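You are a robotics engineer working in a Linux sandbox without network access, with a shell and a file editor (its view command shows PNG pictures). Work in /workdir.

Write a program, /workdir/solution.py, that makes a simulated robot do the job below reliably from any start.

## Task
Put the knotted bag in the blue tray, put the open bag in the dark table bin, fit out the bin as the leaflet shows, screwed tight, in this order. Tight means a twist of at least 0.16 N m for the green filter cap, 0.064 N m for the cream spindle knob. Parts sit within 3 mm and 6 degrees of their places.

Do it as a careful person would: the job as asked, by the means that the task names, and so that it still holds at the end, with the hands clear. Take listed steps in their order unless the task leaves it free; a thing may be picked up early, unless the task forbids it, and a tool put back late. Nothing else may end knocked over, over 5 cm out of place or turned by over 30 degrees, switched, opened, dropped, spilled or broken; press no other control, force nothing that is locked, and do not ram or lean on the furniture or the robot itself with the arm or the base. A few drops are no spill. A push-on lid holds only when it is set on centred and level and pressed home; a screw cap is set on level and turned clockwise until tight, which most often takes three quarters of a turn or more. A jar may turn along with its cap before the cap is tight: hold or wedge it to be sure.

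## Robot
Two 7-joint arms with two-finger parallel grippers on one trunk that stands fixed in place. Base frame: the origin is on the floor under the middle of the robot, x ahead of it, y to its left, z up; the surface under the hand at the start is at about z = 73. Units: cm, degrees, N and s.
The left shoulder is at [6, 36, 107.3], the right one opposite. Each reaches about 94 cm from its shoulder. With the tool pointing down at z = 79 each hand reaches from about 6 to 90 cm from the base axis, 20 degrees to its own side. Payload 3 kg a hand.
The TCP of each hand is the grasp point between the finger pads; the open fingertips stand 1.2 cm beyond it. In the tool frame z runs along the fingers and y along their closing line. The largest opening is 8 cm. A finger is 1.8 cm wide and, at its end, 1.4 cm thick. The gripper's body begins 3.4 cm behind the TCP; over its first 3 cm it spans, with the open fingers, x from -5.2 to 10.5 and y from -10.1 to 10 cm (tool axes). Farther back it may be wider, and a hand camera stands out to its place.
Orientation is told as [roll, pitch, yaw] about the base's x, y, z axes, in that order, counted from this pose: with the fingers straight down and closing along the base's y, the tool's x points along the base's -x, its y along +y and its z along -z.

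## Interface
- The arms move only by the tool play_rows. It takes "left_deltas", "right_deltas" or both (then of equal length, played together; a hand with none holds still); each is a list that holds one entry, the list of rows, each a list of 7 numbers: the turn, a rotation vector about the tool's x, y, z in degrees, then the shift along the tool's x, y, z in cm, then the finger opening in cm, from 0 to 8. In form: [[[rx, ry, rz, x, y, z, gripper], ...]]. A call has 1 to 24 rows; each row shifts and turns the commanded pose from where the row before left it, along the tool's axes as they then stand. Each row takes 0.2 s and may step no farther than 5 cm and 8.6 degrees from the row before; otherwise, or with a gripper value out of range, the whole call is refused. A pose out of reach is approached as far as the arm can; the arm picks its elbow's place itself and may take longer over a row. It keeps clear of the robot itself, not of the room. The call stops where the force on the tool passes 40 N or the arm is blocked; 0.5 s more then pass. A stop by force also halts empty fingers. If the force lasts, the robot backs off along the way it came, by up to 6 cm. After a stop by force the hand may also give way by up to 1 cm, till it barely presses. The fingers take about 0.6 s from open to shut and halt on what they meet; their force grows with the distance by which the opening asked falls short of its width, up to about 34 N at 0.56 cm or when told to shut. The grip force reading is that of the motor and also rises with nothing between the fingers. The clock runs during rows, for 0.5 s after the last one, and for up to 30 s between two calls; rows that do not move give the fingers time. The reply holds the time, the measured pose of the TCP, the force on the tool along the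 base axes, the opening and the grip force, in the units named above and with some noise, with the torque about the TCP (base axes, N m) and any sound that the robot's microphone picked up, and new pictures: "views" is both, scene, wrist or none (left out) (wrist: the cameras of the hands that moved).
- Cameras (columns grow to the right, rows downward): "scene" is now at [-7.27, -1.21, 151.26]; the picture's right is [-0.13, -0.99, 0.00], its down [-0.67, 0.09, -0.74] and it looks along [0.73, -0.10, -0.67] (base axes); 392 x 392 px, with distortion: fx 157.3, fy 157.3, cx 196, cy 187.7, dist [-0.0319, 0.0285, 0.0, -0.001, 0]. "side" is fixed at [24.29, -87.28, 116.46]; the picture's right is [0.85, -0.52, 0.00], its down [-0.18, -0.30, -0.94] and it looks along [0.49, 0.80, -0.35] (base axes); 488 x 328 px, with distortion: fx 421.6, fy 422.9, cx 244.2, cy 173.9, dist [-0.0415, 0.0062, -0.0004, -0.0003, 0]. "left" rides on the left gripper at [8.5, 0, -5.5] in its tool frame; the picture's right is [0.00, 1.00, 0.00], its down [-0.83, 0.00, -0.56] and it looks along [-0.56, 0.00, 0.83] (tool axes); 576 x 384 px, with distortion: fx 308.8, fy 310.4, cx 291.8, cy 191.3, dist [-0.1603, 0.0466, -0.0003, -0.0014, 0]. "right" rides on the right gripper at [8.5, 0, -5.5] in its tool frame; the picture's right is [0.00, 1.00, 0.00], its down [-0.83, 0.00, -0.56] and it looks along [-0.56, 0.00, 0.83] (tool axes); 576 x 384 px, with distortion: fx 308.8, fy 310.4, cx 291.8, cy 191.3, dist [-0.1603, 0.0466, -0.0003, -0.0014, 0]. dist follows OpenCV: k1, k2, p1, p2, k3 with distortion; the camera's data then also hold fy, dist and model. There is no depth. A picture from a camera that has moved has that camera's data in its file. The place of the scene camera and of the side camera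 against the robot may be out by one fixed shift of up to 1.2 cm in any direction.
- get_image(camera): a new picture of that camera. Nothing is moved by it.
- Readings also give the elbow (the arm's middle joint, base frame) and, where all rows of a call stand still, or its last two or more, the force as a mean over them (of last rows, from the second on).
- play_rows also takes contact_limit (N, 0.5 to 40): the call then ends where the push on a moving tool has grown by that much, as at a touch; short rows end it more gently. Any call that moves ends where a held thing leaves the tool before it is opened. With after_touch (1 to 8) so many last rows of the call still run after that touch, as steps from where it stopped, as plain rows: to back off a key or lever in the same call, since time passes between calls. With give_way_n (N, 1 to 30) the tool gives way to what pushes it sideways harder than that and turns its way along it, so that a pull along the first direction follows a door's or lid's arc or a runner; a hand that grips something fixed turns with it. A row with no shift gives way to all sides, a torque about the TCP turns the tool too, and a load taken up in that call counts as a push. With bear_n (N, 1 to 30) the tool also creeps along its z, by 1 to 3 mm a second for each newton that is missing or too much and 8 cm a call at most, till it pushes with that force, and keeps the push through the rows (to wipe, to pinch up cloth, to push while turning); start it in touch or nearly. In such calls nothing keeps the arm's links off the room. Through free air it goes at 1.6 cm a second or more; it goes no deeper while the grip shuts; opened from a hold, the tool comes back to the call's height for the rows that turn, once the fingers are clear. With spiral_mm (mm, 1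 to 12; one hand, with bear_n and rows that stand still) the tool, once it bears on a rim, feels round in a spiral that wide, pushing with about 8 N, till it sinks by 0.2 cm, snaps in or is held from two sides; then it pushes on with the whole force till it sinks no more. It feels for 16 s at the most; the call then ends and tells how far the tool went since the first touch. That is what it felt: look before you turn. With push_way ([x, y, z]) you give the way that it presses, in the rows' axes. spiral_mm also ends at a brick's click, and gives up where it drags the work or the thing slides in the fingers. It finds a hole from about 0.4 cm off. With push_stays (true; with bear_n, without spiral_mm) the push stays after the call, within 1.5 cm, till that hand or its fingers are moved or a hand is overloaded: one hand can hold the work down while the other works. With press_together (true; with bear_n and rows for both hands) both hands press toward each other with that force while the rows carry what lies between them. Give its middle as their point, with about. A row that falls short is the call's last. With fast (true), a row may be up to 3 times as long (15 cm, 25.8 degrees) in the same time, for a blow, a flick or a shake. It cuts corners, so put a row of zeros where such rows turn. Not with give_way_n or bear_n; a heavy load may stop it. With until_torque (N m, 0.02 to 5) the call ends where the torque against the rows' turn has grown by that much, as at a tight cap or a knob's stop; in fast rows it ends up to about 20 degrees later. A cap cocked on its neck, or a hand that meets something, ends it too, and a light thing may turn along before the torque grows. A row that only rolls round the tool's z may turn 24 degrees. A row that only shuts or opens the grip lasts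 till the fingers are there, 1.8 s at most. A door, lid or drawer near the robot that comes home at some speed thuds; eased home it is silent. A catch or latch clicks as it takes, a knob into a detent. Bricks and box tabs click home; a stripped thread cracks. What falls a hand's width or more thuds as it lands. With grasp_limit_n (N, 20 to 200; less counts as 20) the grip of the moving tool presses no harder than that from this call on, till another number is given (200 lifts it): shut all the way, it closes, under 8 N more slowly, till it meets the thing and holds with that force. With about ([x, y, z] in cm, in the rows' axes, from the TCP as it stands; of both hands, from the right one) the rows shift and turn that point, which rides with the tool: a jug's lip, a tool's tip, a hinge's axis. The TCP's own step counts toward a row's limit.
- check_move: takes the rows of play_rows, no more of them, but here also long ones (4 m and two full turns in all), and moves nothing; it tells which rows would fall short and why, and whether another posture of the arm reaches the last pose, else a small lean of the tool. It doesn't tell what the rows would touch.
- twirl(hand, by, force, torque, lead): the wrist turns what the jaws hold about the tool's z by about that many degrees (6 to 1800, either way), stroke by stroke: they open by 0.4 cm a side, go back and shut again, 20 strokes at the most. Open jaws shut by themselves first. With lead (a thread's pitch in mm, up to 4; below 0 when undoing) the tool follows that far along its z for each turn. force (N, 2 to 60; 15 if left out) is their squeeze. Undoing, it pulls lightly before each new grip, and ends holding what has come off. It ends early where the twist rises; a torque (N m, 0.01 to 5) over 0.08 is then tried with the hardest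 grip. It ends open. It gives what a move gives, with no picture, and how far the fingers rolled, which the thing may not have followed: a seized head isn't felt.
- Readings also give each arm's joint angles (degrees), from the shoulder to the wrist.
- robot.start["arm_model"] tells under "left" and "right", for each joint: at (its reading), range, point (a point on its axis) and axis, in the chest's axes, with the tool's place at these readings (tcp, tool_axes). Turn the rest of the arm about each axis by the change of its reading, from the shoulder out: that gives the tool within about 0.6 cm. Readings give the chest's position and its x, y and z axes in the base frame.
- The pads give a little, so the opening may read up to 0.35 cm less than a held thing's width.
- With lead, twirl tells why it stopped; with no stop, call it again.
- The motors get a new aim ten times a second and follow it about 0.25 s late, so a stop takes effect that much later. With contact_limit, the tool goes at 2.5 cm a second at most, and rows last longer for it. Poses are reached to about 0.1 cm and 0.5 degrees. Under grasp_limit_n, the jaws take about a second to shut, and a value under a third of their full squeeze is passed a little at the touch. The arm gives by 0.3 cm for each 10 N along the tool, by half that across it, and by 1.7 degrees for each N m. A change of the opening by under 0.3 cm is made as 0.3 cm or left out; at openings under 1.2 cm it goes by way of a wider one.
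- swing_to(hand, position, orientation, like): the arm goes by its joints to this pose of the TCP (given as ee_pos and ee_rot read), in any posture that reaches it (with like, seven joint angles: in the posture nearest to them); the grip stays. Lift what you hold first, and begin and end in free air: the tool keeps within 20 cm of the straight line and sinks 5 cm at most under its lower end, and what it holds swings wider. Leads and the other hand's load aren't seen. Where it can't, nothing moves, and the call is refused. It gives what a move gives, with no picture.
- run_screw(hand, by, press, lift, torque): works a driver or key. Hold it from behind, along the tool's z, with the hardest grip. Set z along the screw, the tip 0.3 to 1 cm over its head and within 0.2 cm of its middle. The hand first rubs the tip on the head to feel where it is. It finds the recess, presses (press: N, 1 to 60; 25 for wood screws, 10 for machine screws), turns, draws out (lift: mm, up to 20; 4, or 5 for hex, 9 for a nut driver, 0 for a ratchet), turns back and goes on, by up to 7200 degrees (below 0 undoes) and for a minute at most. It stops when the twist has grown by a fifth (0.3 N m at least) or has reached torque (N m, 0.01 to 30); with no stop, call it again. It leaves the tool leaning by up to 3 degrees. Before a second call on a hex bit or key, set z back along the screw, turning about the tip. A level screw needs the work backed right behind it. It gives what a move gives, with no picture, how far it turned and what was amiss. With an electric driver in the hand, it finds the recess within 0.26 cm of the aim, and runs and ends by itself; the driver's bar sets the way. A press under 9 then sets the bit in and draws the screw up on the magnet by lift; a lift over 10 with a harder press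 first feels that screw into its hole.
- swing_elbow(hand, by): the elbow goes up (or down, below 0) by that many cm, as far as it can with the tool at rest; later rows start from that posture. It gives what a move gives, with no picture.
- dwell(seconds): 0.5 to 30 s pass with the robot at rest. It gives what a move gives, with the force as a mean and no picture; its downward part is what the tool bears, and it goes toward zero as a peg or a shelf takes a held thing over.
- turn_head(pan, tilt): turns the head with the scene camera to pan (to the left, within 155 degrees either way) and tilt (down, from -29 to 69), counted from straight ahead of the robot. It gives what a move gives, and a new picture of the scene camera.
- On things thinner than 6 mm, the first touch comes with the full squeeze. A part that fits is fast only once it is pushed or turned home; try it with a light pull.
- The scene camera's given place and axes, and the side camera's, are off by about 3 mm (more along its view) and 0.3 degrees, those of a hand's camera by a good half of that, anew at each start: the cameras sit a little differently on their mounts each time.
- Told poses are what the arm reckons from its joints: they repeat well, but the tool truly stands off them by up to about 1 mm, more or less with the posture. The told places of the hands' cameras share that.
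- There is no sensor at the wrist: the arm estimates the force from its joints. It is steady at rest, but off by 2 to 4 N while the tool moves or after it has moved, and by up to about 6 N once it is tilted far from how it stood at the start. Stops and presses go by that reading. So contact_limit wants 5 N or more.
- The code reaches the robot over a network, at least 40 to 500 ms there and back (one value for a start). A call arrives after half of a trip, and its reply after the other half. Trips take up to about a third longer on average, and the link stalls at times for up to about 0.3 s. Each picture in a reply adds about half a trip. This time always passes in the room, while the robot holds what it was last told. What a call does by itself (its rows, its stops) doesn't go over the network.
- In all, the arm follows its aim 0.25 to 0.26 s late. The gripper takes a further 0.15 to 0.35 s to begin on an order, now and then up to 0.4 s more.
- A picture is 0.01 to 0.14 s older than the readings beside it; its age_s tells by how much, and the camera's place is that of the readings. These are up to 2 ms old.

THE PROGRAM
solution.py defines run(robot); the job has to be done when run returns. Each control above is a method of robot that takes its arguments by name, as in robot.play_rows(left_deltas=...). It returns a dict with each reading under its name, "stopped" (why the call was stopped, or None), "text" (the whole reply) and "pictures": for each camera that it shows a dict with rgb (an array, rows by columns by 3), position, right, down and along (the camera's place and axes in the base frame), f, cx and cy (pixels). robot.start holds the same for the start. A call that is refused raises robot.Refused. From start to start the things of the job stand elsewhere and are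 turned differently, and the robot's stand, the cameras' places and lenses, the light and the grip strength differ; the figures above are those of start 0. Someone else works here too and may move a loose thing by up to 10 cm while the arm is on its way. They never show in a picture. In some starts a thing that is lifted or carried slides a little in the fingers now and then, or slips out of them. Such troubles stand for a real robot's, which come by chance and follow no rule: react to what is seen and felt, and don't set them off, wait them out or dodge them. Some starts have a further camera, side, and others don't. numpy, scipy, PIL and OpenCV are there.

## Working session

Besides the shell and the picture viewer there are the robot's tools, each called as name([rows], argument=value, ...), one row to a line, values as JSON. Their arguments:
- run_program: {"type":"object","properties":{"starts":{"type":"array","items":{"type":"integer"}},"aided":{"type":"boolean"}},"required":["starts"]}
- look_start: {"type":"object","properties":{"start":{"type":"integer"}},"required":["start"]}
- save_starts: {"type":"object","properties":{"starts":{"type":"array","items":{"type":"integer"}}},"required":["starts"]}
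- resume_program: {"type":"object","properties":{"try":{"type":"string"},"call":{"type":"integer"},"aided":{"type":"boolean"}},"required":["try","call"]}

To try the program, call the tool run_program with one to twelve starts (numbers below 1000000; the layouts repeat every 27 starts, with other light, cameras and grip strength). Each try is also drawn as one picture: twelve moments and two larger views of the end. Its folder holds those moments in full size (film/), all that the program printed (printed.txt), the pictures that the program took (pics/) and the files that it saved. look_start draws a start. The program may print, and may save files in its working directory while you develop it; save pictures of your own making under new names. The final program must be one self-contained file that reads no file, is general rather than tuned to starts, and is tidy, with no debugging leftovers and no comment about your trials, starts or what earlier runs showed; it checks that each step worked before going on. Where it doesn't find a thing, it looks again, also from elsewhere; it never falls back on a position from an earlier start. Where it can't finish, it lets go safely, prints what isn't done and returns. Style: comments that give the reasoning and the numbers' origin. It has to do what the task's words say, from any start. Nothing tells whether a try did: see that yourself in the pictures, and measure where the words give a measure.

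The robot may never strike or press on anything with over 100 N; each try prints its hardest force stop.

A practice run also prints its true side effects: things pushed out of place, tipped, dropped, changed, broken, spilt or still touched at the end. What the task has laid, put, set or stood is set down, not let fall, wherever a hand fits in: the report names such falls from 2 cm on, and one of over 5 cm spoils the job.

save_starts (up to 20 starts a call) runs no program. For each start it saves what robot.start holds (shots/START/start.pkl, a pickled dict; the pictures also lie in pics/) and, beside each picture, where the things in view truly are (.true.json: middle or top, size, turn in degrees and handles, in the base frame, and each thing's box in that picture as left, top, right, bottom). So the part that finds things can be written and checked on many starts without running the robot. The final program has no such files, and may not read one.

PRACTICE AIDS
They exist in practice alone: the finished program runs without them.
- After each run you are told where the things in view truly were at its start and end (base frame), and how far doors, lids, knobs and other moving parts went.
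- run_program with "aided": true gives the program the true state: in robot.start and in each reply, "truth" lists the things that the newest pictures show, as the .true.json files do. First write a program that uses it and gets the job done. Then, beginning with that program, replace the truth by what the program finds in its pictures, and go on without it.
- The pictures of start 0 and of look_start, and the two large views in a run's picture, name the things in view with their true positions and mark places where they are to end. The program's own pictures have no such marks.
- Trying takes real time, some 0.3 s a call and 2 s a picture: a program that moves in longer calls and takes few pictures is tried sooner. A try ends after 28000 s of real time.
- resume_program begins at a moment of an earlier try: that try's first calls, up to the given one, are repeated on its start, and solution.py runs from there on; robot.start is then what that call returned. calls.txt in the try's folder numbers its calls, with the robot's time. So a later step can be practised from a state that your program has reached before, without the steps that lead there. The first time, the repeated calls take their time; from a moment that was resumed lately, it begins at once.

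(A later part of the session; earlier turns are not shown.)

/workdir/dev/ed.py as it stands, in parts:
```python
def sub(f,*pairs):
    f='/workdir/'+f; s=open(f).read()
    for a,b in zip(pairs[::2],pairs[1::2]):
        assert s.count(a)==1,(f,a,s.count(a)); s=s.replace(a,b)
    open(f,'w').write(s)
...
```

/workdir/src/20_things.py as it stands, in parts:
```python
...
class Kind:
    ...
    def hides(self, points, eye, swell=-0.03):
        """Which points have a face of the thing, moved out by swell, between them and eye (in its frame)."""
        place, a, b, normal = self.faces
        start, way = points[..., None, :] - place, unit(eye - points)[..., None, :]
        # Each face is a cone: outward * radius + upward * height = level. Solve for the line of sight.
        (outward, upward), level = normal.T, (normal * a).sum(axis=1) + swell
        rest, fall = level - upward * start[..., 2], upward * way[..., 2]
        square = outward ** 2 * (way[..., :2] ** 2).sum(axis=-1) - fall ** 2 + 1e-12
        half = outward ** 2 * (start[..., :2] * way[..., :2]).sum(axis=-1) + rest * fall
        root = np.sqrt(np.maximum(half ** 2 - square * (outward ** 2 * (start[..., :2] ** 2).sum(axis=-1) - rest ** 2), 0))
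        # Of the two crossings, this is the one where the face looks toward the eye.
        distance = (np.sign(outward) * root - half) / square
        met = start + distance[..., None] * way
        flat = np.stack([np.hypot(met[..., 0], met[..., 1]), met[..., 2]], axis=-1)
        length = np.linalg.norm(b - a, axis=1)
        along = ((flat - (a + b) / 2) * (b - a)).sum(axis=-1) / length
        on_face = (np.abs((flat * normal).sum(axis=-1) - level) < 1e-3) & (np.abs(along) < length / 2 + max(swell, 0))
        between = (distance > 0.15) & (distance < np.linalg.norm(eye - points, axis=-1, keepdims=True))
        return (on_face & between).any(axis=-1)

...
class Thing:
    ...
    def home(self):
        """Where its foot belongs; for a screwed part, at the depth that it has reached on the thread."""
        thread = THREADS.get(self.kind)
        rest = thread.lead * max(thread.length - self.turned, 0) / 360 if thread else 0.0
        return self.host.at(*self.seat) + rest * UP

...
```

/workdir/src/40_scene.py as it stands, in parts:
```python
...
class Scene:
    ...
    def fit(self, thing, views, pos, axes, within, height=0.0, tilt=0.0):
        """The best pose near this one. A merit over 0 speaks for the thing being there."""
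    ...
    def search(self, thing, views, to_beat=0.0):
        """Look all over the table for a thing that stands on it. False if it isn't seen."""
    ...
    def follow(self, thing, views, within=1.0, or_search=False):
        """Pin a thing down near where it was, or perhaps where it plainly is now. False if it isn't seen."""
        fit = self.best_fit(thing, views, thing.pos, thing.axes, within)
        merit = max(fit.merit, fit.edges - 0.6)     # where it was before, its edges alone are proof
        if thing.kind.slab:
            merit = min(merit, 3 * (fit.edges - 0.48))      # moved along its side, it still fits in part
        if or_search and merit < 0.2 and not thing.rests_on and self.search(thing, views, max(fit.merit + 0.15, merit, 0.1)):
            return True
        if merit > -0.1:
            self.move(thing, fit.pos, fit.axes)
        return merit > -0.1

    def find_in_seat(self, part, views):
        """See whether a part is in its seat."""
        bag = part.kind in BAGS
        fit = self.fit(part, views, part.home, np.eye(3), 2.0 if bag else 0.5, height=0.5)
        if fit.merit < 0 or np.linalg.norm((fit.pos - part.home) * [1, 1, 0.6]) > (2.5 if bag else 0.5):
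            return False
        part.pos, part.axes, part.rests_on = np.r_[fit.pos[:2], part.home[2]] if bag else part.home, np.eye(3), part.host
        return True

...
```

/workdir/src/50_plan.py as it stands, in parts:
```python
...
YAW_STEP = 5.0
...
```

```bash
cd /workdir && cat src/50_plan.py
```

```text
# ------------------------------------------------------------------ planning

YAW_STEP = 5.0


def fingertip_drop(pitch):
    """How far the lowest corner of a fingertip lies under the TCP."""
    return 0.95 * np.cos(np.radians(pitch)) + 0.9 * abs(np.sin(np.radians(pitch)))


def grip_pose(kind, foot, axis, yaw, pitch, side=0):
    """The tool's pose for gripping a standing part; side tells which wall a wall grip takes."""
    axes = swing(UP, axis) @ tool_axes(yaw, pitch)
    return foot + (kind.grip + fingertip_drop(pitch)) * axis + side * kind.grip_radius * axes[..., 1], axes


def risk(arm, pos, axes, opening, things, touched):
    """For each of many poses: 0 where the arm has plenty of room and reach, 1 or more where it has
    hardly any, infinite where it won't do. The fingers may meet the touched things."""
    spare = arm.spare_reach(pos, axes)
    risks, reached = np.full(spare.shape, np.inf), spare >= 0
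    pos, axes = pos[reached], axes[reached]
    fingers, body = (pos[:, None] + points @ axes.transpose(0, 2, 1) for points in hand_points(round(opening, 1)))
    margins = np.array([0.2 + 0.7 * spare[reached],
                        1.5 * (gaps(fingers, [thing for thing in things if thing not in touched]).min(axis=1) - 0.1),
                        gaps(body, things, board=True).min(axis=1) - 0.3,
                        gaps(arm.links(pos, axes), things, board=True).min(axis=1) - LINK_RADIUS - 0.3])
    risks[reached] = np.where(margins < 0, np.inf, np.exp(-np.abs(margins) / 0.5)).sum(axis=0)
    return risks


def yaws_of(arm):
    return np.arange(-170.0, 171.0, YAW_STEP) - 60.0 * arm.outward


def seat_risks(scene, arm, part, pitch, side=0):
    """The risk, for each yaw, of holding the part in its seat and opening the jaws there."""
    # The fingers reach into the drum or pass closely over what lies under the part.
    touched = [thing for thing in scene.besides(part)
               if thing is part.host or thing.pos[2] + thing.kind.height < part.home[2] + part.kind.grip]
    poses = grip_pose(part.kind, part.home, UP, yaws_of(arm), pitch, side)
    return risk(arm, *poses, part.kind.widths[1] + 0.8, scene.besides(part), touched)


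def longest_stroke(arm, risks):
    """The first and the last yaw of the longest clockwise turn that stays well in the clear."""
    runs = [[yaw for yaw, _ in run] for clear, run in itertools.groupby(zip(yaws_of(arm), risks), lambda x: x[1] < 0.5)
            if clear]
    run = max(runs, key=len, default=[0.0])
    middle, half = np.mean(run), min(np.ptp(run) / 2, 70.0)
    return middle + half, middle - half


# pos and axes: the tool's pose in the part's frame; pitch and yaw: the tool's at the seat.
Grip = collections.namedtuple("Grip", "cost arm opening widths pos axes pitch yaw")


def cheapest(plans):
    return min((plan for plan in plans if plan and np.isfinite(plan[0])), key=lambda plan: plan[0], default=None)


def plan_grip(scene, arm, part):
    """The best way for this arm to take a standing part and set it in its seat, or None.

    The parts are round, so the yaw may differ between taking and setting; the pitch may not.
    """
    kind, yaws, grips = part.kind, yaws_of(arm), []
    turning = 0.0006 * np.abs(yaws[:, None] - yaws) + 0.0003 * np.abs(yaws[:, None] - arm.angles(arm.axes)[0])
    for pitch, side in itertools.product(range(-40, 31, 5), (-1, 1) if kind.grip_radius else (0,)):
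        put = seat_risks(scene, arm, part, pitch, side)
        if kind in THREADS:
            first, last = longest_stroke(arm, put)
            put = np.where((np.abs(yaws - first + 1) < YAW_STEP / 2) & (first > last), 40.0 / (first - last + 1), np.inf)
        if put.min() > 4:
            continue
        pos, axes = grip_pose(kind, part.pos, part.axes[:, 2], yaws, pitch, side)
        for spare in (2.6, 1.2):
            opening = kind.widths[1] + spare
            pick = risk(arm, pos, axes, opening, scene.besides(), [part, part.rests_on, part.base])
            costs = pick[:, None] + put + turning + 0.006 * abs(pitch) + 0.1 * (2.6 - spare)
            i, j = np.unravel_index(costs.argmin(), costs.shape)
            grips.append(Grip(costs[i, j], arm, opening, kind.widths, (pos[i] - part.pos) @ part.axes,
                              part.axes.T @ axes[i], pitch, yaws[j]))
    return cheapest(grips)


def ways_to_rest(kind, foot, axis):
    """The pitches at which a part that is held so can be let go: (cost, pitch, height of the TCP, rest).

    Best is upright (rest 0). The hand can't lean far enough for half a turn at once, so second
    best is on its side (90), and last upside down (180).
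    """
    body, ways = foot + kind.hull @ swing(UP, axis).T, {}
    # Let go with its edge on the board, a part rights itself from half the lean that would topple it.
    slack = 0.5 * np.degrees(np.arctan(2 * kind.radius / kind.height))
    for pitch in range(-48, 61, 4):
        upward = tool_axes(0, pitch)[2]
        tilt = np.degrees(np.arccos(np.clip(abs(axis @ upward) if kind in REVERSIBLE else axis @ upward, -1, 1)))
        rest = 90 * round(tilt / 90)
        height = -(body @ upward).min()
        # Where the leaning hand would meet the board first, the part is let go a few mm early.
        early = max(0.7 - (hand_points(8.0)[1] @ upward).min() - height, fingertip_drop(pitch) + 0.1 - height, 0.0)
        if abs(tilt - rest) < (8.0 if rest else slack) and early < 1.3 and (rest != 90 or kind.height > kind.radius):
            cost = rest / 20 + 0.04 * abs(tilt - rest) + 1.5 * early + 0.002 * abs(pitch)
            ways.setdefault(rest, []).append((cost, pitch, height + early, rest))
    return sorted(way for alike in ways.values() for way in sorted(alike)[:3])


def plan_set_down(scene, arm, part, foot, axis, opening):
    """Where to leave a part that is held so (in the tool's frame): (cost, pos, axes) or None."""
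    kind, others, best = part.kind, scene.besides(part), None
    places = np.array([scene.bin.at(x, y, 0) for x in np.arange(*FREE_X, 3.5) for y in np.arange(*FREE_Y, 3.5)]
                      + [part.last_seen] * (kind.radius > 3))     # a large part may find no other room
    places[:, 2] = BOARD_Z
    space = gaps(places, others) - kind.radius
    order = np.argsort(0.15 * np.linalg.norm(places - arm.shoulder, axis=1) - np.minimum(space, 6.0))
    for cost, pitch, height, rest in ways_to_rest(kind, foot, axis):
        spots = part.home[None] if kind is KNOTTED_BAG and not rest else places[order[space[order] > 0.3][:14]]
        if not len(spots) or best and best[0] < cost + 0.5:
            continue
        axes = np.tile(tool_axes(yaws_of(arm)[::4], pitch), (len(spots), 1, 1))
        spots = np.repeat(spots, len(axes) // len(spots), axis=0)
        pos = spots + height * UP - axes @ (foot + axis * kind.height / 2) * [1, 1, 0]
        costs = cost + risk(arm, pos, axes, opening, others, ()) + 0.1 * (1 + axes[:, 0, 0])
        if rest:
            top = axes @ (axis + [1e-3, 0, 0]) * [1, 1, 0]
            ends = spots + np.array([-0.5, 0.5])[:, None, None] * kind.height * top
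            costs[gaps(ends, others).min(axis=0) < kind.radius] = np.inf
            # The next grip leans toward the part's top. Without room for that, it takes one move more.
            bearing = np.degrees(np.arctan2(top[:, 1], top[:, 0]))
            hold = ends[0] + kind.holds[0][0] * top + (kind.radius + 0.3) * UP
            costs += np.min([risk(arm, hold, tool_axes(bearing + about, lean), kind.widths[1] + 1.0, others, ())
                             for about, lean in ((0, 48), (180, -30))], axis=0, initial=3.0)
        best = cheapest([best, (costs.min(), pos[costs.argmin()], axes[costs.argmin()])])
    return best


def plan_rescue(scene, arm, part):
    """A grip on a part that lies over or is hemmed in, from which it can be set down better; or None."""
    kind, axis, grips = part.kind, part.axes[:, 2], []
    floor = (part.pos + kind.hull @ part.axes.T)[:, 2].min()
    # The closing line has to be level: square to the part's axis, or along it from end to end.
    bearing = np.degrees(np.arctan2(axis[1], axis[0]))
    holds = [(part.at(0, 0, height), widths, yaws) for height, widths in kind.holds
             for yaws in ([yaws_of(arm)] if abs(axis[2]) > 0.97 else [[bearing], [bearing + 180]])]
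    if abs(axis[2]) < 0.25 and kind.height < 6.5:
        holds.append((part.middle + (kind.radius - 0.9) * UP, (kind.height - 0.4, kind.height + 0.3),
                      [bearing - 90, bearing + 90]))
    # The room that the part takes is better told in its own frame than by upright columns.
    upright, others = [part.placed(np.zeros(3), np.eye(3))], scene.besides(part)
    pitches, sides = (-45, -38, -30, -20, -10, 0, 10, 20, 30, 40, 48, 56), {-kind.grip_radius, kind.grip_radius}
    for (point, widths, yaws), pitch, rise, side in itertools.product(holds, pitches, (0.0, 0.6, 1.1), sides):
        axes = tool_axes(yaws, pitch)
        pos = point + rise * UP + side * axes[..., 1]
        pos[:, 2] = np.maximum(pos[:, 2], floor + fingertip_drop(pitch) + 0.3)
        body = (pos[0] + hand_points(8.0)[1] @ axes[0].T - part.pos) @ part.axes
        if np.maximum(gaps(body, upright), -body[:, 2]).min() > 0.4:
            for spare in (2.0, 0.7):
                opening = min(widths[1] + spare, 8.0)
                costs = risk(arm, pos, axes, opening, others, ()) + 0.5 * rise + 0.15 * (2.0 - spare)
                grips.append(Grip(costs.min(), arm, opening, widths, (pos[costs.argmin()] - part.pos) @ part.axes,
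                                  part.axes.T @ axes[costs.argmin()], None, None))
    hopes = [(grip.cost + way[0], grip) for grip in grips if np.isfinite(grip.cost)
             for way in ways_to_rest(kind, -grip.pos @ grip.axes, grip.axes[2])[:1]]
    best, tried = None, []
    for hope, grip in sorted(hopes, key=lambda hope: hope[0]):
        if (best is None or hope + 0.5 < best.cost) and not any(np.allclose(grip.axes[2], old) for old in tried):
            tried.append(grip.axes[2])
            if put := plan_set_down(scene, arm, part, -grip.pos @ grip.axes, grip.axes[2], grip.widths[1] + 0.8):
                best = cheapest([best, grip._replace(cost=grip.cost + put[0])])
    return best


def plan_drag(scene, arm, lid):
    """The cost, where to press on the lid (from its foot), the way to draw it and the tool's axes; or None."""
    toward, lengths, drags = unit((arm.shoulder - lid.pos) * [1, 1, 0]), np.arange(0.0, 6.1, 1.5), []
    for veer, pitch in itertools.product((-40, -20, 0, 20, 40), range(-35, 31, 5)):
        way = turn(UP, veer) @ toward
        track = lid.pos + lengths[:, None] * way
        space = gaps(track, scene.besides(lid))
        track = track[np.minimum.accumulate(space) >= min(lid.kind.radius + 0.2, space[0])]
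        # The tips' lowest edge presses 5.2 cm from the middle: over the lid's foot, lest it tip.
        axes = tool_axes(yaws_of(arm), pitch)
        spots, worst = 5.2 * way + 1.3 * UP - axes @ [-0.9 * np.sign(pitch), 0, 0.95], 0.0
        for length, foot in zip(lengths, track):
            worst = np.maximum(worst, risk(arm, foot + spots, axes, 0.0, scene.besides(), [lid]))
            best = worst.argmin()
            if length and np.isfinite(worst[best]):
                cost = worst[best] + 0.006 * abs(pitch) - 0.15 * length * (way @ toward)
                drags.append((cost, spots[best], length * way, axes[best]))
    return cheapest(drags)


def plan_way_in(scene, arm):
    """The poses that take a small part, just gripped, low over the board and away from its edges.

    The table ends there, and a part that came loose high over the edge could roll off it.
    """
    load, others = arm.load, scene.besides()
    body = load.pos + load.kind.hull @ load.axes.T
    lift = (BOARD_Z + 1.5 - body[:, 2].min()) * UP
    if load.kind.radius > 3 or lift[2] < 1.0:
        return []
    lengths = np.arange(0.0, 16.0)[:, None]
    shifts = lift + lengths[..., None] * lathe((1.0, 0.0), np.radians(np.arange(0, 360, 15)))
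    risks = risk(arm, arm.pos + shifts, np.broadcast_to(arm.axes, (*shifts.shape, 3)), arm.width, others, ())
    room = gaps(body + shifts[..., None, :], others).min(axis=-1)
    free = np.logical_and.accumulate((risks < risks[0] + 0.2) & (room > np.minimum(room[0] - 0.1, 1.5)))
    x, y, _ = np.moveaxis((load.middle + shifts - scene.bin.pos) @ scene.bin.axes, -1, 0)
    inside = np.minimum(np.minimum(x - FREE_X[0], FREE_X[1] - x), np.minimum(y - FREE_Y[0], FREE_Y[1] - y))
    gains = np.where(free, np.minimum(inside, 8.0) - 0.2 * lengths, -np.inf)
    best = np.unravel_index(gains.argmax(), gains.shape)
    return [(arm.pos + shift, arm.axes) for shift in (lift, shifts[best])] if best[0] else []


def crossing_height(scene, arm, start, goal, margin=2.0):
    """The least height of the TCP at which hand, load and forearm pass over everything from start to goal."""
    own = np.vstack(hand_points(round(arm.opening, 1)))
    if arm.held is not None:
        own = np.vstack([own, arm.held_pos + arm.held.kind.hull @ swing(UP, arm.held_axis).T])
    height = -np.inf
    for pose in [start] + arm.path(start, goal, 2.0):
        pos, axes = arm.drawn_in(*pose)
        for points, size in ((pos + own @ axes.T, 0.0), (arm.links(pos, axes), LINK_RADIUS)):
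            aside, above = aside_and_above(points, scene.besides())
            height = max(height, pos[2] + size + margin - above[aside < size + margin].min())
    return height
```

```bash
cd /workdir && sed -n 1,250p src/60_job.py
```

```text
# ------------------------------------------------------------------- the job

ATTEMPTS = 5


class Job:
    def __init__(self, robot):
        self.scene = Scene()
        self.arms = [Arm(robot, "left"), Arm(robot, "right")]
        self.arm = self.arms[0]     # the one at work

    # ---- getting about

    def travel(self, arm, pos, axes):
        """Up as far as is needed, across, and down to the pose."""
        corners = plan_way_in(self.scene, arm) if arm.held else []
        start, goal = corners[-1] if corners else (arm.pos, arm.axes), (pos, axes)
        height = max(crossing_height(self.scene, arm, start, goal), min(start[0][2], pos[2]))
        corners += [(np.r_[end[:2], height], turned) for end, turned in (start, goal) if height > end[2] + 0.2]
        arm.move(*corners, goal, step=2.5 if arm.held else 3.5)

    def descend(self, pos, axes, may_touch=0.0):
        """Go the last stretch slowly, ready to stop. Within may_touch of the end, a touch is no trouble."""
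        arm = self.arm
        free = arm.play(arm.path((arm.pos, arm.axes), (pos, axes), 0.5), contact_limit=8.0)
        if not free and np.linalg.norm(pos - arm.pos) > may_touch:
            raise Trouble(f"the {arm.side} hand met something on its way down")

    def park(self, arm):
        place = np.array([45.0, 47.0 * arm.outward, 105.0])
        if np.linalg.norm(arm.pos - place) > 3:
            self.travel(arm, place, tool_axes(0))

    def use(self, arm):
        """Let this arm work, with the other one out of its way."""
        self.park(next(other for other in self.arms if other is not arm))
        self.arm = arm

    # ---- finding things

    def look(self, arm):
        """Take a picture, and notice in it whether a held part has slid in the fingers."""
        view = arm.look()
        if arm.held and arm.held.kind not in BAGS:
            arm.held_pos, arm.held_axis = fit_load(arm, view)
        view.in_hand = [arm.load] if arm.held else []
        return view

    def lookouts(self):
        """Bring both cameras to one place after another high over the board, and yield their views."""
        for x, aside, z, pitch in ((62, 22, 116, 15), (68, 33, 112, 8), (56, 16, 108, 5), (52, 42, 112, 10)):
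            middle = 0.0 if self.scene.bin.pos is None else np.clip(self.scene.bin.pos[1] - 5.5, -12, 12)
            # The hand that has farther to go inward waits for the other to make room.
            for arm in sorted(self.arms, key=lambda arm: (arm.pos[1] - middle) * arm.outward):
                axes = tool_axes(0, pitch)
                arm.opening = arm.opening if arm.held else 8.0
                self.travel(arm, np.array([x, middle + aside * arm.outward, z]) - axes @ CAMERA_MOUNT, axes)
                if not arm.board_hue.any():
                    calibrate_camera(arm)
            yield [self.look(arm) for arm in self.arms]

    def survey(self, wanted, views=()):
        """Find things from above, from two places and more if need be; then look closely for the rest."""
        views, missing = list(views), list(wanted)
        for count, pair in enumerate(self.lookouts()):
            views += pair
            if count and not (missing := [thing for thing in missing if not self.find(thing, views)]):
                break
        for thing in missing:
            if thing.host is None:
                raise Trouble(f"the {thing.name} is not to be seen")
            self.hunt(thing, views, [] if thing.pos is None else [thing.middle])
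        return views

    def find(self, thing, views):
        """Find a thing in these views, where it was or standing elsewhere."""
        scene = self.scene
        if thing is scene.knotted_bag and scene.bin.pos is not None and scene.find_in_bin(views):
            return True
        return scene.search(thing, views) if thing.pos is None else scene.follow(thing, views, or_search=True)

    def close_views(self, spot, least_height):
        """Two pictures of a spot from different sides, as near as the room allows."""
        scene, views = self.scene, []
        self.use(self.arms[int(spot[1] < scene.bin.pos[1] + 2.0)])
        arm = self.arm
        arm.opening = 8.0
        yaws, heights, pitches = (grid.ravel() for grid in np.meshgrid(
            yaws_of(arm)[::3], least_height + np.arange(0.0, 20.0, 4.0), (-10.0, 10.0)))
        axes = tool_axes(yaws, pitches)
        # The spot is to lie 22 degrees off the tool's axis: in the picture and clear of the fingers.
        sight = axes @ [-0.37, 0.0, 0.93]
        eyes = spot + sight * ((heights + 5.5) / sight[:, 2])[:, None]
        pos = eyes - axes @ CAMERA_MOUNT
        blocked = gaps(np.linspace(spot + 1.5 * UP, eyes, 12), scene.besides()).min(axis=0) < 0
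        costs = (risk(arm, pos - 2.0 * UP, axes, 8.0, scene.besides(), ()) + 0.05 * heights + 3.0 * blocked
                 + np.where(arm.spare_reach(pos, axes) < 0.5, np.inf, 0.0))
        for _ in range(2):
            best = (costs + 0.002 * np.abs(yaws - arm.angles(arm.axes)[0])).argmin()
            if np.isfinite(costs[best]):
                self.travel(arm, pos[best], axes[best])
                views.append(arm.look())
                costs = costs + 2.0 * (np.cos(np.radians(yaws - yaws[best])) > 0.3)
        return views

    def hunt(self, part, views, spots):
        """Go and look for a part that may have fallen, at these spots and where these views suggest it.

        False if it isn't found; its last known place is then still kept clear.
        """
        scene, kind, visited, best = self.scene, part.kind, [], Fit(0.15, part.pos, part.axes, 0.0)
        part.pos = part.rests_on = None
        due = all(earlier.seated for earlier in scene.parts[:scene.parts.index(part)])
        suspects = [(fit.merit, part.placed(fit.pos, fit.axes).middle) for fit in scene.make_out(part, views)]
        for _, spot in sorted(suspects + [(0.25, spot) for spot in spots], key=lambda suspect: -suspect[0]):
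            if best.merit < 0.35 and len(visited) < 5 and all(np.linalg.norm(spot - other) > 4.0 for other in visited):
                visited.append(spot)
                if close := self.close_views(spot, max(kind.height, 2 * kind.radius, 5.0) + 4.0):
                    if due and np.linalg.norm(spot - part.home) < 10.0 and scene.find_in_seat(part, close):
                        return True
                    best = max([best, *scene.make_out(part, close, spot)], key=lambda fit: fit.merit)
        part.pos, part.axes = best.pos, best.axes
        part.askew = kind is RING or part.tilt > 4
        if best.edges and not part.askew:
            part.pos, part.axes = part.middle - kind.height / 2 * UP, np.eye(3)
        return best.edges > 0

    def notice_changes(self, view, *known):
        """Find the loose parts anew that are in this view no longer where they were. True if there are any."""
        changed = False
        for thing in self.scene.besides(*known):
            if thing.host and not thing.rests_on and not thing.askew:
                before = thing.pos
                score, share = self.scene.colour_score(thing, [view], thing.pos, thing.axes)
                if share > 0.7 and score < 0.3 and self.find(thing, [view]):
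                    changed |= np.linalg.norm(thing.pos - before) > 1.0
        return changed

    # ---- taking a part

    def arms_for(self, part):
        """Both arms, first the one on the side of the bin where the part and its seat are."""
        on_left = part.pos[1] + part.home[1] > 2 * self.scene.bin.pos[1]
        return self.arms if on_left else self.arms[::-1]

    def choose_grip(self, part):
        """A grip that takes the part to its seat, else one from which it can be set down better."""
        part.last_seen = part.middle
        planners = [plan_grip] * bool(part.tilt < 35) + [plan_rescue]
        return next((grip for planner, arm in itertools.product(planners, self.arms_for(part))
                     if (grip := planner(self.scene, arm, part))), None)

    def pin_down(self, part, views):
        """See exactly where the part is. True if that is about where it was thought to be."""
        scene, before = self.scene, part.placed(part.pos, part.axes)
        if part is scene.knotted_bag and part.rests_on is scene.bin:
            seen = scene.follow(scene.bin, views[-1:]) and scene.find_in_bin(views[:1])
        else:
            seen = scene.follow(part, views[-1:], or_search=True)
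            if seen and len(views) > 1 and np.linalg.norm(part.pos - before.pos) < 0.7:
                scene.follow(part, views, 0.4)
        if not seen:
            raise Trouble(f"the {part.name} is no longer where it was")
        return np.linalg.norm(part.middle - before.middle) < 1.0 and angle_between(part.axes, before.axes) < 10

    def draw_nearer(self, lid, spot, way, axes):
        """Slide the lid toward the robot with the fingertips on its near side."""
        arm = self.arm
        arm.opening = 8.0
        self.travel(arm, lid.pos + spot + 12.0 * UP, axes)
        if self.pin_down(lid, [arm.look()]):
            arm.opening = 0.0
            self.descend(lid.pos + spot + 0.8 * UP, axes)
            if not arm.feel(-1.6 * UP):
                raise Trouble(f"the fingertips do not meet the {lid.name}")
            arm.shift(-7.0 * GIVE * UP)
            arm.shift(way, step=0.5)
            arm.shift((2.0 + 7.0 * GIVE) * UP)
            lid.pos = lid.pos + way

    def come_down_on(self, part, grip):
        """Bring the open jaws round the part, looking twice on the way. False if it has moved meanwhile."""
        arm, kind = self.arm, part.kind

        def pose(lift):
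            way = part.axes[:, 2] if part.tilt < 35 else UP
            return part.at(*grip.pos) + min(lift, 4.0) * way + max(lift - 4.0, 0.0) * UP, part.axes @ grip.axes

        arm.opening = 8.0
        self.travel(arm, *pose(max(8.0, BOARD_Z + 13.0 - pose(0.0)[0][2])))
        views = [arm.look()]
        if not self.pin_down(part, views) or self.notice_changes(views[0], part):
            return False
        arm.opening = grip.opening
        self.descend(*pose(1.0 + (kind.height - kind.grip if part.tilt < 35 else kind.radius + 1.3)))
        if not self.pin_down(part, views + [arm.look()]):
            return False
        self.descend(*pose(0.0))
        arm.settle(*pose(0.0), within=0.08)
        return True

    def take(self, part):
        """Grip the part. Returns the grip."""
        scene, kind = self.scene, part.kind
        for _ in range(8):
            grip = self.choose_grip(part)
            hard = kind is LID and part.tilt < 4 and (grip is None or grip.cost > 0.8)
            if hard and (drag := plan_drag(scene, self.arms_for(part)[0], part)):
                self.use(self.arms_for(part)[0])
                self.draw_nearer(part, *drag[1:])
                continue
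            if grip is None:
                raise Trouble(f"no grip on the {part.name} is free and in reach")
            self.use(grip.arm)
            if self.come_down_on(part, grip):
                break
        else:
            raise Trouble(f"the {part.name} is never where it was last seen")
        arm = self.arm
        arm.close_on(part, grip.widths)
        # The jaws centre the part and set it square between them.
        arm.held_pos, axis = (part.pos - arm.pos) @ arm.axes, part.axes[:, 2] @ arm.axes
        arm.held_pos[1] = -grip.pos @ grip.axes[:, 1]
        arm.held_axis = unit(axis * ([0, 1, 0] if abs(axis[1]) > 0.7 else [1, 0, 1]))
        if not part.seated:
            part.pos = part.rests_on = None
        return grip

    # ---- setting a part down

    def let_go(self, by=1.0):
        self.arm.held = None
        self.arm.jaws(min(self.arm.width + by, 8.0))

    def set_aside(self):
        """Set the held part on a free spot of the board, upright if the grip allows it."""
        arm, part = self.arm, self.arm.held
        self.look(arm)
        plan = plan_set_down(self.scene, arm, part, arm.held_pos, arm.held_axis, arm.width + 1.0)
        if plan is None:
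            raise Trouble(f"there is no room to set the {part.name} down")
        self.travel(arm, plan[1] + 3.0 * UP, plan[2])
        arm.feel(-4.4 * UP)
        load = arm.load
        self.let_go()
        part.pos, part.axes = load.pos, load.axes
        arm.move((arm.pos + (part.kind.radius + 4.0) * UP, arm.axes), step=1.5)
        # It drops onto the face that is nearest to level.
```

```bash
cd /workdir && sed -n 250,480p src/60_job.py; cat dev/build.sh; cat dev/hook.py
```

```text
        # It drops onto the face that is nearest to level.
        axis = load.axes[:, 2]
        axis = unit(axis * [1, 1, 0]) if abs(axis[2]) < 0.7 else UP if axis[2] > 0 or part.kind in REVERSIBLE else -UP
        height = part.kind.height / 2
        part.pos = np.r_[load.middle[:2], BOARD_Z + (height if axis[2] else part.kind.radius)] - height * axis
        part.axes, part.askew = swing(UP, axis), bool(axis[2] < 1)

    def sight_seat(self, yaw):
        """Hover with the part short of its seat and then over it, and pin the seat down.

        Returns how far above the seat the rim is on which the part would land if it missed.
        """
        scene, arm, part = self.scene, self.arm, self.arm.held
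        kind, host = part.kind, part.host
        stack = [thing for thing in scene.besides() if thing.base is host.base]
        rim = floor_under(part.home, stack, kind.radius) - part.home[2]
        # Set back from the camera, the part doesn't hide the seat; one held by its wall is aside anyway.
        for share in (0.0,) if kind.grip_radius or kind in BAGS else (1.0, 0.5, 0.0):
            back = share * min(kind.radius, 3.0) * tool_axes(yaw)[:, 0]
            foot = part.home + (rim + 3.0) * UP - 1.3 * back
            pos, axes = arm.pose_for(foot, yaw)
            if (risk(arm, pos[None], axes[None], arm.width, scene.besides(), ())[0] < 0.6
                    and gaps(foot + kind.hull, scene.besides()).min() > 0.3):
                break
        for _ in range(4):
            before, views = part.home, []
            for offset in ((rim + 5.0) * UP - back, (rim + 1.2) * UP):
                pose = arm.pose_for(part.home + offset, yaw)
                if views:
                    self.descend(*pose)
                else:
                    self.travel(arm, *pose)
                views.append(self.look(arm))
                if not scene.follow(host, views, 1.0 / len(views)) or np.linalg.norm(part.home - before) > 0.9:
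                    self.survey([host.base])
                    break
            else:
                return rim
        raise Trouble(f"the {host.name} is never where it was last seen")

    def insert(self, yaw):
        """Lower the part into its seat. Where it lands on the rim, try again a little to each side.

        The seats have about a millimetre of play, and the bin would slide if the part were rubbed about on it.
        """
        arm, part = self.arm, self.arm.held
        rim = self.sight_seat(yaw)
        tries = np.vstack([lathe((radius, rim + 0.35), np.linspace(0, 2 * np.pi, count, endpoint=False))
                           for radius, count in ((0.0, 1), (0.11, 6), (0.22, 11), (0.33, 16))])
        for offset in tries:
            arm.settle(*arm.pose_for(part.home + offset, yaw))
            arm.feel(-(rim + 1.0) * UP)
            if arm.load.pos[2] - part.home[2] < rim - 0.3:
                arm.feel(-(arm.load.pos[2] - part.home[2] + 1.4) * UP, limit=12.0)
                if arm.load.pos[2] - part.home[2] < 0.3:
                    return
            arm.shift((part.home[2] + offset[2] - arm.load.pos[2]) * UP, step=0.5)
        raise Trouble(f"the {part.name} does not go into its seat")

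    def lower_bag(self, yaw):
        arm, bag = self.arm, self.arm.held
        if bag.kind is KNOTTED_BAG:
            rim = self.sight_seat(yaw)
            arm.feel(-(rim + 2.2) * UP)
            if abs(arm.load.pos[2] - bag.home[2]) > 2.0:
                raise Trouble(f"the {bag.name} does not reach the floor of the {bag.host.name}")
            return
        # The open bag hangs a little toward the pinch. The fingers widen upward, so at the end the
        # pinch goes inward to pass the rim; the film yields.
        side = np.sign(arm.held_pos[1])
        arm.held_pos[1] = 4.4 * side
        self.sight_seat(yaw)
        for pinch, height in ((4.4, 4.5), (3.0, 0.2)):
            arm.held_pos[1] = pinch * side
            self.descend(*arm.pose_for(bag.home + height * UP, yaw), may_touch=1.5)

    # ---- screwing

    def stroke(self, part, by, press, shut=True, pieces=1):
        """Turn the hand clockwise about the part's axis. Returns torques and openings after each piece of the way."""
        arm, thread, readings = self.arm, THREADS[part.kind], []
        options = {"bear_n": press, "push_way": [float(v) for v in -arm.axes[2]]} if press else {}
        if shut and not arm.held:
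            arm.close_on(part, part.kind.widths, thread.squeeze)
        angles = np.linspace(0, by / pieces, int(by / pieces / 8.0) + 2)[1:]
        for piece in range(pieces):
            lever = (arm.pos - part.pos) * [1, 1, 0]
            poses = [(arm.pos - lever + turn(UP, -a) @ lever, turn(UP, -a) @ arm.axes) for a in angles]
            rest = [(arm.pos, arm.axes)] * (3 if press and not piece else 0)     # time for the push to build up
            if not arm.play(rest + poses, **options):
                raise Trouble(f"the hand was stopped while turning the {part.name} ({arm.stopped})")
            readings.append((arm.torque[2], arm.width))
        if press:
            arm.shift(press * GIVE * UP)
        return np.transpose(readings)

    def screw(self, part, pitch):
        """Run the part down its thread, stroke by stroke, until it bears the twist that the task asks."""
        scene, arm, thread = self.scene, self.arm, THREADS[part.kind]
        first, last = longest_stroke(arm, seat_risks(scene, arm, part, pitch))
        scene.move(part, arm.load.pos, np.eye(3))      # the fingers know its place better than the camera

        def go_back():
            arm.held, arm.opening = None, part.kind.widths[1] + 0.7
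            here = arm.pos, arm.axes
            arm.play([here] + arm.path(here, grip_pose(part.kind, part.home, UP, first, pitch), 1.0))

        proofs = 0
        for count in itertools.count(1):
            if first <= last or part.turned > thread.length + 720:
                part.turned = 0.0
                raise Trouble(f"the {part.name} does not get tight")
            go_back()
            if count % 8 == 0:
                # Short strokes can walk the loose bin along the pads, and the faster the farther it is off.
                fit = scene.fit(part, [arm.look()], part.home, np.eye(3), 0.7)
                if fit.edges > 0.5 and np.linalg.norm(fit.pos - part.home) > 0.15:
                    scene.move(part, part.pos + fit.pos - part.home, np.eye(3))
                    go_back()
            # A light push starts the thread.
            self.stroke(part, first - last, thread.press if part.kind is CAP or part.turned < 120 else 0.0)
            part.turned += first - last
            if part.turned > thread.length:
                # The torque reading has an offset that changes with the posture, so the same slow turn
                # is made with open and with shut jaws. The pads slip over the part in jerks; the peaks count.
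                way = min(first - last, 30.0)
                go_back()
                idle, _ = self.stroke(part, way, 0.0, shut=False, pieces=6)
                go_back()
                loaded, widths = self.stroke(part, way, thread.press * (part.kind is CAP), pieces=6)
                part.turned += way
                twist = np.mean(np.sort(loaded)[-3:] - np.sort(idle)[-3:])
                # That reading is only good to 0.1 N m. The knob gives a second sign: where it stands still,
                # its corners force the slipping jaws apart, and the pads slip at over twice its twist.
                proofs += twist > thread.twist + 0.1 or part.kind is KNOB and np.ptp(widths) > 0.07
                if proofs == 2:     # once may be chance
                    return

    # ---- the steps

    def fit(self, part):
        """Bring one part to its seat, fasten it, and see that it is there."""
        scene, screwed = self.scene, part.kind in THREADS
        if part.seated and not screwed:
            return
        for _ in range(5):
            grip = self.take(part)
            if grip.yaw is not None:
                break
            self.set_aside()
        else:
            raise Trouble(f"the {part.name} can't be stood up")
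        arm = self.arm
        if part.kind in BAGS:
            self.lower_bag(grip.yaw)
        elif not part.seated:
            self.insert(grip.yaw)
        part.pos, part.axes, part.rests_on = part.home, np.eye(3), part.host
        if screwed:
            self.screw(part, grip.pitch)
        self.let_go(by=4.0 if part.kind is KNOTTED_BAG else 1.0)
        arm.shift(4.0 * UP)
        arm.opening = 8.0
        arm.move((arm.pos + 4.0 * UP, arm.axes))
        views = [arm.look()]
        if not (scene.find_in_seat(part, views) or scene.follow(part.base, views) and scene.find_in_seat(part, views)):
            raise Trouble(f"the {part.name} does not show in its place")

    def free_hand(self):
        """Get the working hand empty and clear, without dropping anything."""
        arm = self.arm
        if arm.held and not arm.held.seated:
            return self.set_aside()
        if arm.force[2] > 8.0:
            arm.shift(arm.force[2] * GIVE * UP)
        self.let_go()
        arm.shift(np.clip(104.0 - arm.pos[2], 0.0, 10.0) * UP, step=1.5)

    def recover(self, part):
        """After a trouble, find out anew where everything is."""
        scene = self.scene
        self.free_hand()
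        under_hand = np.r_[self.arm.pos[:2], floor_under(self.arm.pos, scene.besides())]
        spot = under_hand if part.pos is None else part.middle
        views = self.survey([thing for thing in scene.things if thing is not part and not thing.seated])
        if not (part is scene.knotted_bag and scene.find_in_bin(views) or self.hunt(part, views, [spot, part.home])):
            raise Trouble(f"the {part.name} is not to be seen")

    def run(self):
        """Do the steps in order. Returns the parts that are not done."""
        parts = self.scene.parts
        try:
            self.survey(self.scene.things)
        except Trouble as trouble:
            print(f"Cannot begin: {trouble}.")
            return parts
        for index, part in enumerate(parts):
            for attempt in range(ATTEMPTS):
                try:
                    if attempt or part.pos is None:
                        self.recover(part)
                    self.fit(part)
                    break
                except Trouble as trouble:
                    print(f"Trouble with the {part.name}: {trouble}.")
            else:
                return parts[index:]
        return []

    def withdraw(self):
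        try:
            if self.arm.held:
                self.free_hand()
            for arm in self.arms:
                self.park(arm)
        except Trouble as trouble:
            print(f"Could not withdraw: {trouble}.")


def run(robot):
    job = Job(robot)
    left_over = job.run()
    job.withdraw()
    print("Not done: " + ", ".join(part.name for part in left_over) if left_over else "All parts are in place.")
#!/bin/sh
# build.sh [dev files...]
cd /workdir; cat src/*.py "$@" > solution.py; python -c "import ast;ast.parse(open('/workdir/solution.py').read())"; python dev/lint.py; wc -l solution.py


# ======== development only
import pickle, time, traceback, builtins
np.set_printoptions(precision=2, suppress=True, linewidth=250)
_LOG = open('log.txt', 'w'); _REC = []; _J = []; _S = {'truth': [], 'n': 0, 'clock': 0, 'last': {}}
def log(*a): builtins.print(f"[{_S['n']} {_S['clock']:.0f}s]", *a, file=_LOG, flush=True)
_NAMES = {'knotted bag':'knotted bag','open bag':'open bag','rim ring':'green rim ring','lid':'cream bin lid','filter':'charcoal filter','bag roll':'small bag roll','brush':'round wooden brush','scent bottle':'small scent bottle','filter cap':'green filter cap','spindle knob':'cream spindle knob','tray':'blue tray','bin':'dark table bin'}
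def _true(thing, pos=None, raw=False):
    pos = thing.pos if pos is None else pos
    if pos is None: return ''
    c = []
    for t in _S['truth']:
        if t['name'] == _NAMES[thing.name] and 'centre' in t:
            p = np.array([*t['centre'][:2], t['foot_top_z'][0] if 'foot_top_z' in t else t.get('top_z', 0) - 10.9])
            if thing.kind.slab: p = p - turn(UP, t['yaw'] + 90) @ [*thing.kind.slab[4], 0]
            c.append((np.linalg.norm(p - pos), p, t))
    if not c: return ''
    _, p, t = min(c, key=lambda x: x[0])
    if raw: return p, t
    return f"ERR {pos - p} yaw {t.get('yaw')} tilt {t.get('tilt', '')}"
class _Spy:
    def __init__(s, r): s.r = r; s.start = r.start; s.Refused = r.Refused
    def __getattr__(s, name):
        def call(**k):
            r = getattr(s.r, name)(**k); _S['n'] += 1; _S['clock'] = r.get('clock', _S['clock'])
            h = k.get('hand') or ('left' if 'left_deltas' in k else 'right'); rows = k.get(h + '_deltas', [[]])[0]
            extra = [l for l in r['text'].split('\n') if not l.startswith(('left_', 'right_', 'chest', 'head', 'clock', 'left joints', 'right joints', 'picture', 'stops so far')) and l.strip()]
            extra = ['TOUCH' if 'changed by as much as was asked' in l and 'force' in l else l for l in extra]
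            o = {a: b for a, b in k.items() if 'deltas' not in a}
            if r.get('truth'): _S['truth'] = r['truth']
            a = _S['job'].arm
            q = a.held is not None and not a.held.seated and h == a.side and _true(a.held, a.load.pos - a.pos + r[h + '_ee_pos'], True)
            if q:
                ro, pi, ya = r[h + '_ee_rot']; rel = (np.array(q[1]['centre']) - r[h + '_ee_pos']) @ tool_axes(ya, pi, ro)
                if _S.get('rel') is None: _S['rel'] = rel
                if np.linalg.norm(rel - _S['rel']) > (.8 if a.held.kind in BAGS else .25):
                    log('SLIDE', a.held.name, rel - _S['rel'], 'pitch', pi, 'tilt', q[1].get('tilt'), 'at', np.array(q[1]['centre']), 'Fz', r[h + '_ft_force'][2]); _S['rel'] = rel
            elif a.held is None:
                _S['rel'] = None
                if 'grasp_limit_n' in k and _S.get('step') is not None and rows[0][6] == 0:
                    q = _true(_S['parts'][_S['step']], None, True); ro, pi, ya = r[h + '_ee_rot']
                    if q: _S['rel'] = (np.array(q[1]['centre']) - r[h + '_ee_pos']) @ tool_axes(ya, pi, ro)
            o.pop('push_way', None); _J.append((_S['n'], h, r[h + '_ee_pos'], r[h + '_ee_rot'], r[h + '_joint angles'], r[h + '_elbow']))
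            log('    .', h[0], len(rows), np.array(r[h + '_ee_pos']), np.array(r[h + '_ee_rot']), 'F', np.array(r[h + '_ft_force']), 'T', r[h + '_wrist_torque'], 'w', r[h + '_gripper_width'], *[f'{a[:7]}={b}' for a, b in o.items()], *extra)
            return r
        return call
def _wrap(owner, name, after=None, before=None):
    f = owner[name] if isinstance(owner, dict) else getattr(owner, name)
    def g(*a, **k):
        try: before and before(*a, **k)
        except Exception as e: log('HOOK', name, repr(e))
        t0 = time.process_time(); r = f(*a, **k); _S['dt'] = time.process_time() - t0
        try: after and after(r, *a, **k)
        except Exception as e: log('HOOK', name, repr(e))
        return r
    if isinstance(owner, dict): owner[name] = g
    else: setattr(owner, name, g)
def _rec(v, a):
    sc = _S['job'].scene
    _REC.append(dict(n=_S['n'], side=a.side, pic=a.picture, pos=a.pos, axes=a.axes, width=a.width, mount=a.mount, hue=a.board_hue, truth=_S['truth'],
                     held=a.held and (a.held.name, a.held_pos.copy(), a.held_axis.copy()), step=_S.get('step'),
                     scene=[(t.name, t.pos, t.axes, t.rests_on and sc.things.index(t.rests_on)) for t in sc.things]))
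_wrap(Arm, 'look', _rec)
_wrap(globals(), 'calibrate_camera', lambda r, a: log('calib', a.side, a.mount - CAMERA_MOUNT, r, a.board_hue))
_wrap(globals(), 'fit_edges', lambda r, *a, **k: _S.update(found=r[2]))
def _logfit(r, s, t, v, pos, *a, **k):
    if _S.get('quiet'): return
    q = _true(t, r[1], True); m = t.placed(r[1], r[2]).middle
    e = '' if not q else f"ERR {(r[1] - q[0]) if t.kind.slab or t.kind in BAGS or not q[1].get('tilt') else m - q[1]['centre']} tilt {q[1].get('tilt')}"
    log('  fit', t.name, len(v), f"merit {r[0]:.2f} edges {r[3]:.2f}", r[1], 'd', r[1] - pos, *(['axis', r[2][:, 2]] if r[2][2, 2] < .9999 else []), e)
_wrap(Scene, 'fit', _logfit)
_wrap(Scene, 'best_fit', lambda *a: (_S.update(quiet=0), _logfit(*a)), lambda *a: _S.update(quiet=1))
_wrap(Scene, 'search', lambda r, s, t, v, *k: log(' search', t.name, r, k, f"{_S['dt']:.1f}s"))
_wrap(Scene, 'make_out', lambda r, s, t, v, *a: (_S.update(quiet=0), log(' make_out', t.name, len(v), *a, *[(round(f.merit, 2), f.pos, f.axes[:, 2]) for f in r[:2]], f"{_S['dt']:.1f}s", r and _true(t, r[0].pos))), lambda *a: _S.update(quiet=1))
_wrap(Job, 'choose_grip', lambda r, j, p: log(' grip', p.name, r and (r.arm.side, round(float(r.cost), 2), r.opening, r.arm.angles(p.axes @ r.axes).round(), r.pitch, r.yaw and float(r.yaw)), f"{_S['dt']:.1f}s"))
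def _held(r, a, v):
    q = _true(a.held, a.load.pos, True)
    log('  held', a.held.name, 'd', r[0] - a.held_pos, f"tilt {np.degrees(np.cross(a.held_axis, r[1])[1]):.1f}", *(('TRUE d', (q[0] - a.load.pos) @ a.axes, q[1].get('tilt')) if q else ()))
_wrap(globals(), 'fit_load', _held)
_wrap(Job, 'fit', before=lambda j, p: (log('STEP', p.name), _S.update(step=_S['parts'].index(p))))
_wrap(Job, 'stroke', lambda r, j, p, *a, **k: k.get('pieces') and log('  torques', p.name, p.turned, list(r[0])))
_wrap(Job, 'insert', lambda r, j, y: log('  inserted', j.arm.held.name, 'off', j.arm.load.pos - j.arm.held.home, 'feels', _S['feel']), before=lambda *a: _S.update(feel=0))
_wrap(Arm, 'feel', before=lambda *a, **k: _S.update(feel=_S.get('feel', 0) + 1))
for _n in ('survey', 'hunt', 'sight_seat', 'screw', 'recover', 'set_aside', 'draw_nearer'):
    _wrap(Job, _n, before=lambda *a, _n=_n, **k: log(' ' + _n, *[x.name for x in a if isinstance(x, Thing)]))
_wrap(Job, 'let_go', before=lambda *a, **k: log(' leave '))
_wrap(Trouble, '__init__', before=lambda s, *a: log('TROUBLE', *a))
_wrap(Job, '__init__', lambda _, j, r: _S.update(job=j, parts=list(j.scene.parts)))
_run = run
def run(robot):
    try:
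        _run(_Spy(robot))
    except BaseException:
        log(traceback.format_exc()[-900:]); builtins.print("CRASH")
    finally:
        log('END cpu', round(time.process_time()))
        pickle.dump(dict(start={k: v for k, v in robot.start.items() if k != 'pictures'}, rec=_REC, joints=_J), open('views.pkl', 'wb'))
```

```bash
cd /workdir && cat > /tmp/e.py <<'EOF'
exec(open('/workdir/dev/ed.py').read())
sub('src/20_things.py', """        root = np.sqrt(np.maximum(half ** 2 - square * (outward ** 2 * (start[..., :2] ** 2).sum(axis=-1) - rest ** 2), 0))
""", """        constant = outward ** 2 * (start[..., :2] ** 2).sum(axis=-1) - rest ** 2
        root = np.sqrt(np.maximum(half ** 2 - square * constant, 0))
""")
sub('src/40_scene.py', """        if or_search and merit < 0.2 and not thing.rests_on and self.search(thing, views, max(fit.merit + 0.15, merit, 0.1)):
""", """        doubtful = or_search and merit < 0.2 and not thing.rests_on
        if doubtful and self.search(thing, views, to_beat=max(fit.merit + 0.15, merit, 0.1)):
""")
sub('src/40_scene.py', """        part.pos, part.axes, part.rests_on = np.r_[fit.pos[:2], part.home[2]] if bag else part.home, np.eye(3), part.host
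""", """        part.pos = np.r_[fit.pos[:2], part.home[2]] if bag else part.home
        part.axes, part.rests_on = np.eye(3), part.host
""")
sub('src/50_plan.py', """            put = np.where((np.abs(yaws - first + 1) < YAW_STEP / 2) & (first > last), 40.0 / (first - last + 1), np.inf)
""", """            starts_stroke = (np.abs(yaws - first + 1) < YAW_STEP / 2) & (first > last)
            put = np.where(starts_stroke, 40.0 / (first - last + 1), np.inf)
""")
EOF
cat dev/ed.py; python /tmp/e.py; sed -i 's/lambda r, s, t, v, \*k: log(. search., t.name, r, k,/lambda r, s, t, v, *a, **k: log(" search", t.name, r, k,/' dev/hook.py; grep -n "search" dev/hook.py; awk 'length > 120 {print FILENAME": "FNR": "$0}' src/*.py; sh dev/build.sh dev/hook.py; ls runs | sed 's/_start/ /' | awk '{a[$1]=a[$1]" "$2"("$2%27")"} END {for (k in a) print k, a[k]}' | sort | tail -12
```

```text
def sub(f,*pairs):
    f='/workdir/'+f; s=open(f).read()
    for a,b in zip(pairs[::2],pairs[1::2]):
        assert s.count(a)==1,(f,a,s.count(a)); s=s.replace(a,b)
    open(f,'w').write(s)
def between(f,a,b,new):
    f='/workdir/'+f; s=open(f).read(); assert s.count(a)==1,(a,s.count(a)); i=s.index(a); j=s.index(b,i) if b else len(s)
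    open(f,'w').write(s[:i]+new+s[j:])
74:_wrap(Scene, 'search', lambda r, s, t, v, *a, **k: log(" search", t.name, r, k, f"{_S['dt']:.1f}s"))
1752 solution.py
013  6(6)
014  6(6)
015  12(12) 8(8)
016  12(12)
017  12(12)
018  0(0) 12(12) 6(6) 8(8)
019  0(0) 12(12) 6(6) 8(8)
020  10(10) 13(13) 17(17) 22(22) 26(26) 3(3) 5(5) 9(9)
021  1(1) 11(11) 14(14) 15(15) 16(16) 17(17) 18(18) 19(19) 2(2) 4(4) 7(7) 9(9)
022  1(1) 11(11) 14(14) 15(15) 16(16) 17(17) 18(18) 19(19) 2(2) 4(4) 7(7) 9(9)
023  101(20) 102(21) 103(22) 104(23) 105(24) 106(25) 107(26) 108(0) 109(1) 110(2) 111(3) 112(4)
024  135(0) 138(3) 140(5) 144(9) 145(10) 146(11) 148(13) 152(17) 156(21) 157(22) 160(25) 161(26)
```

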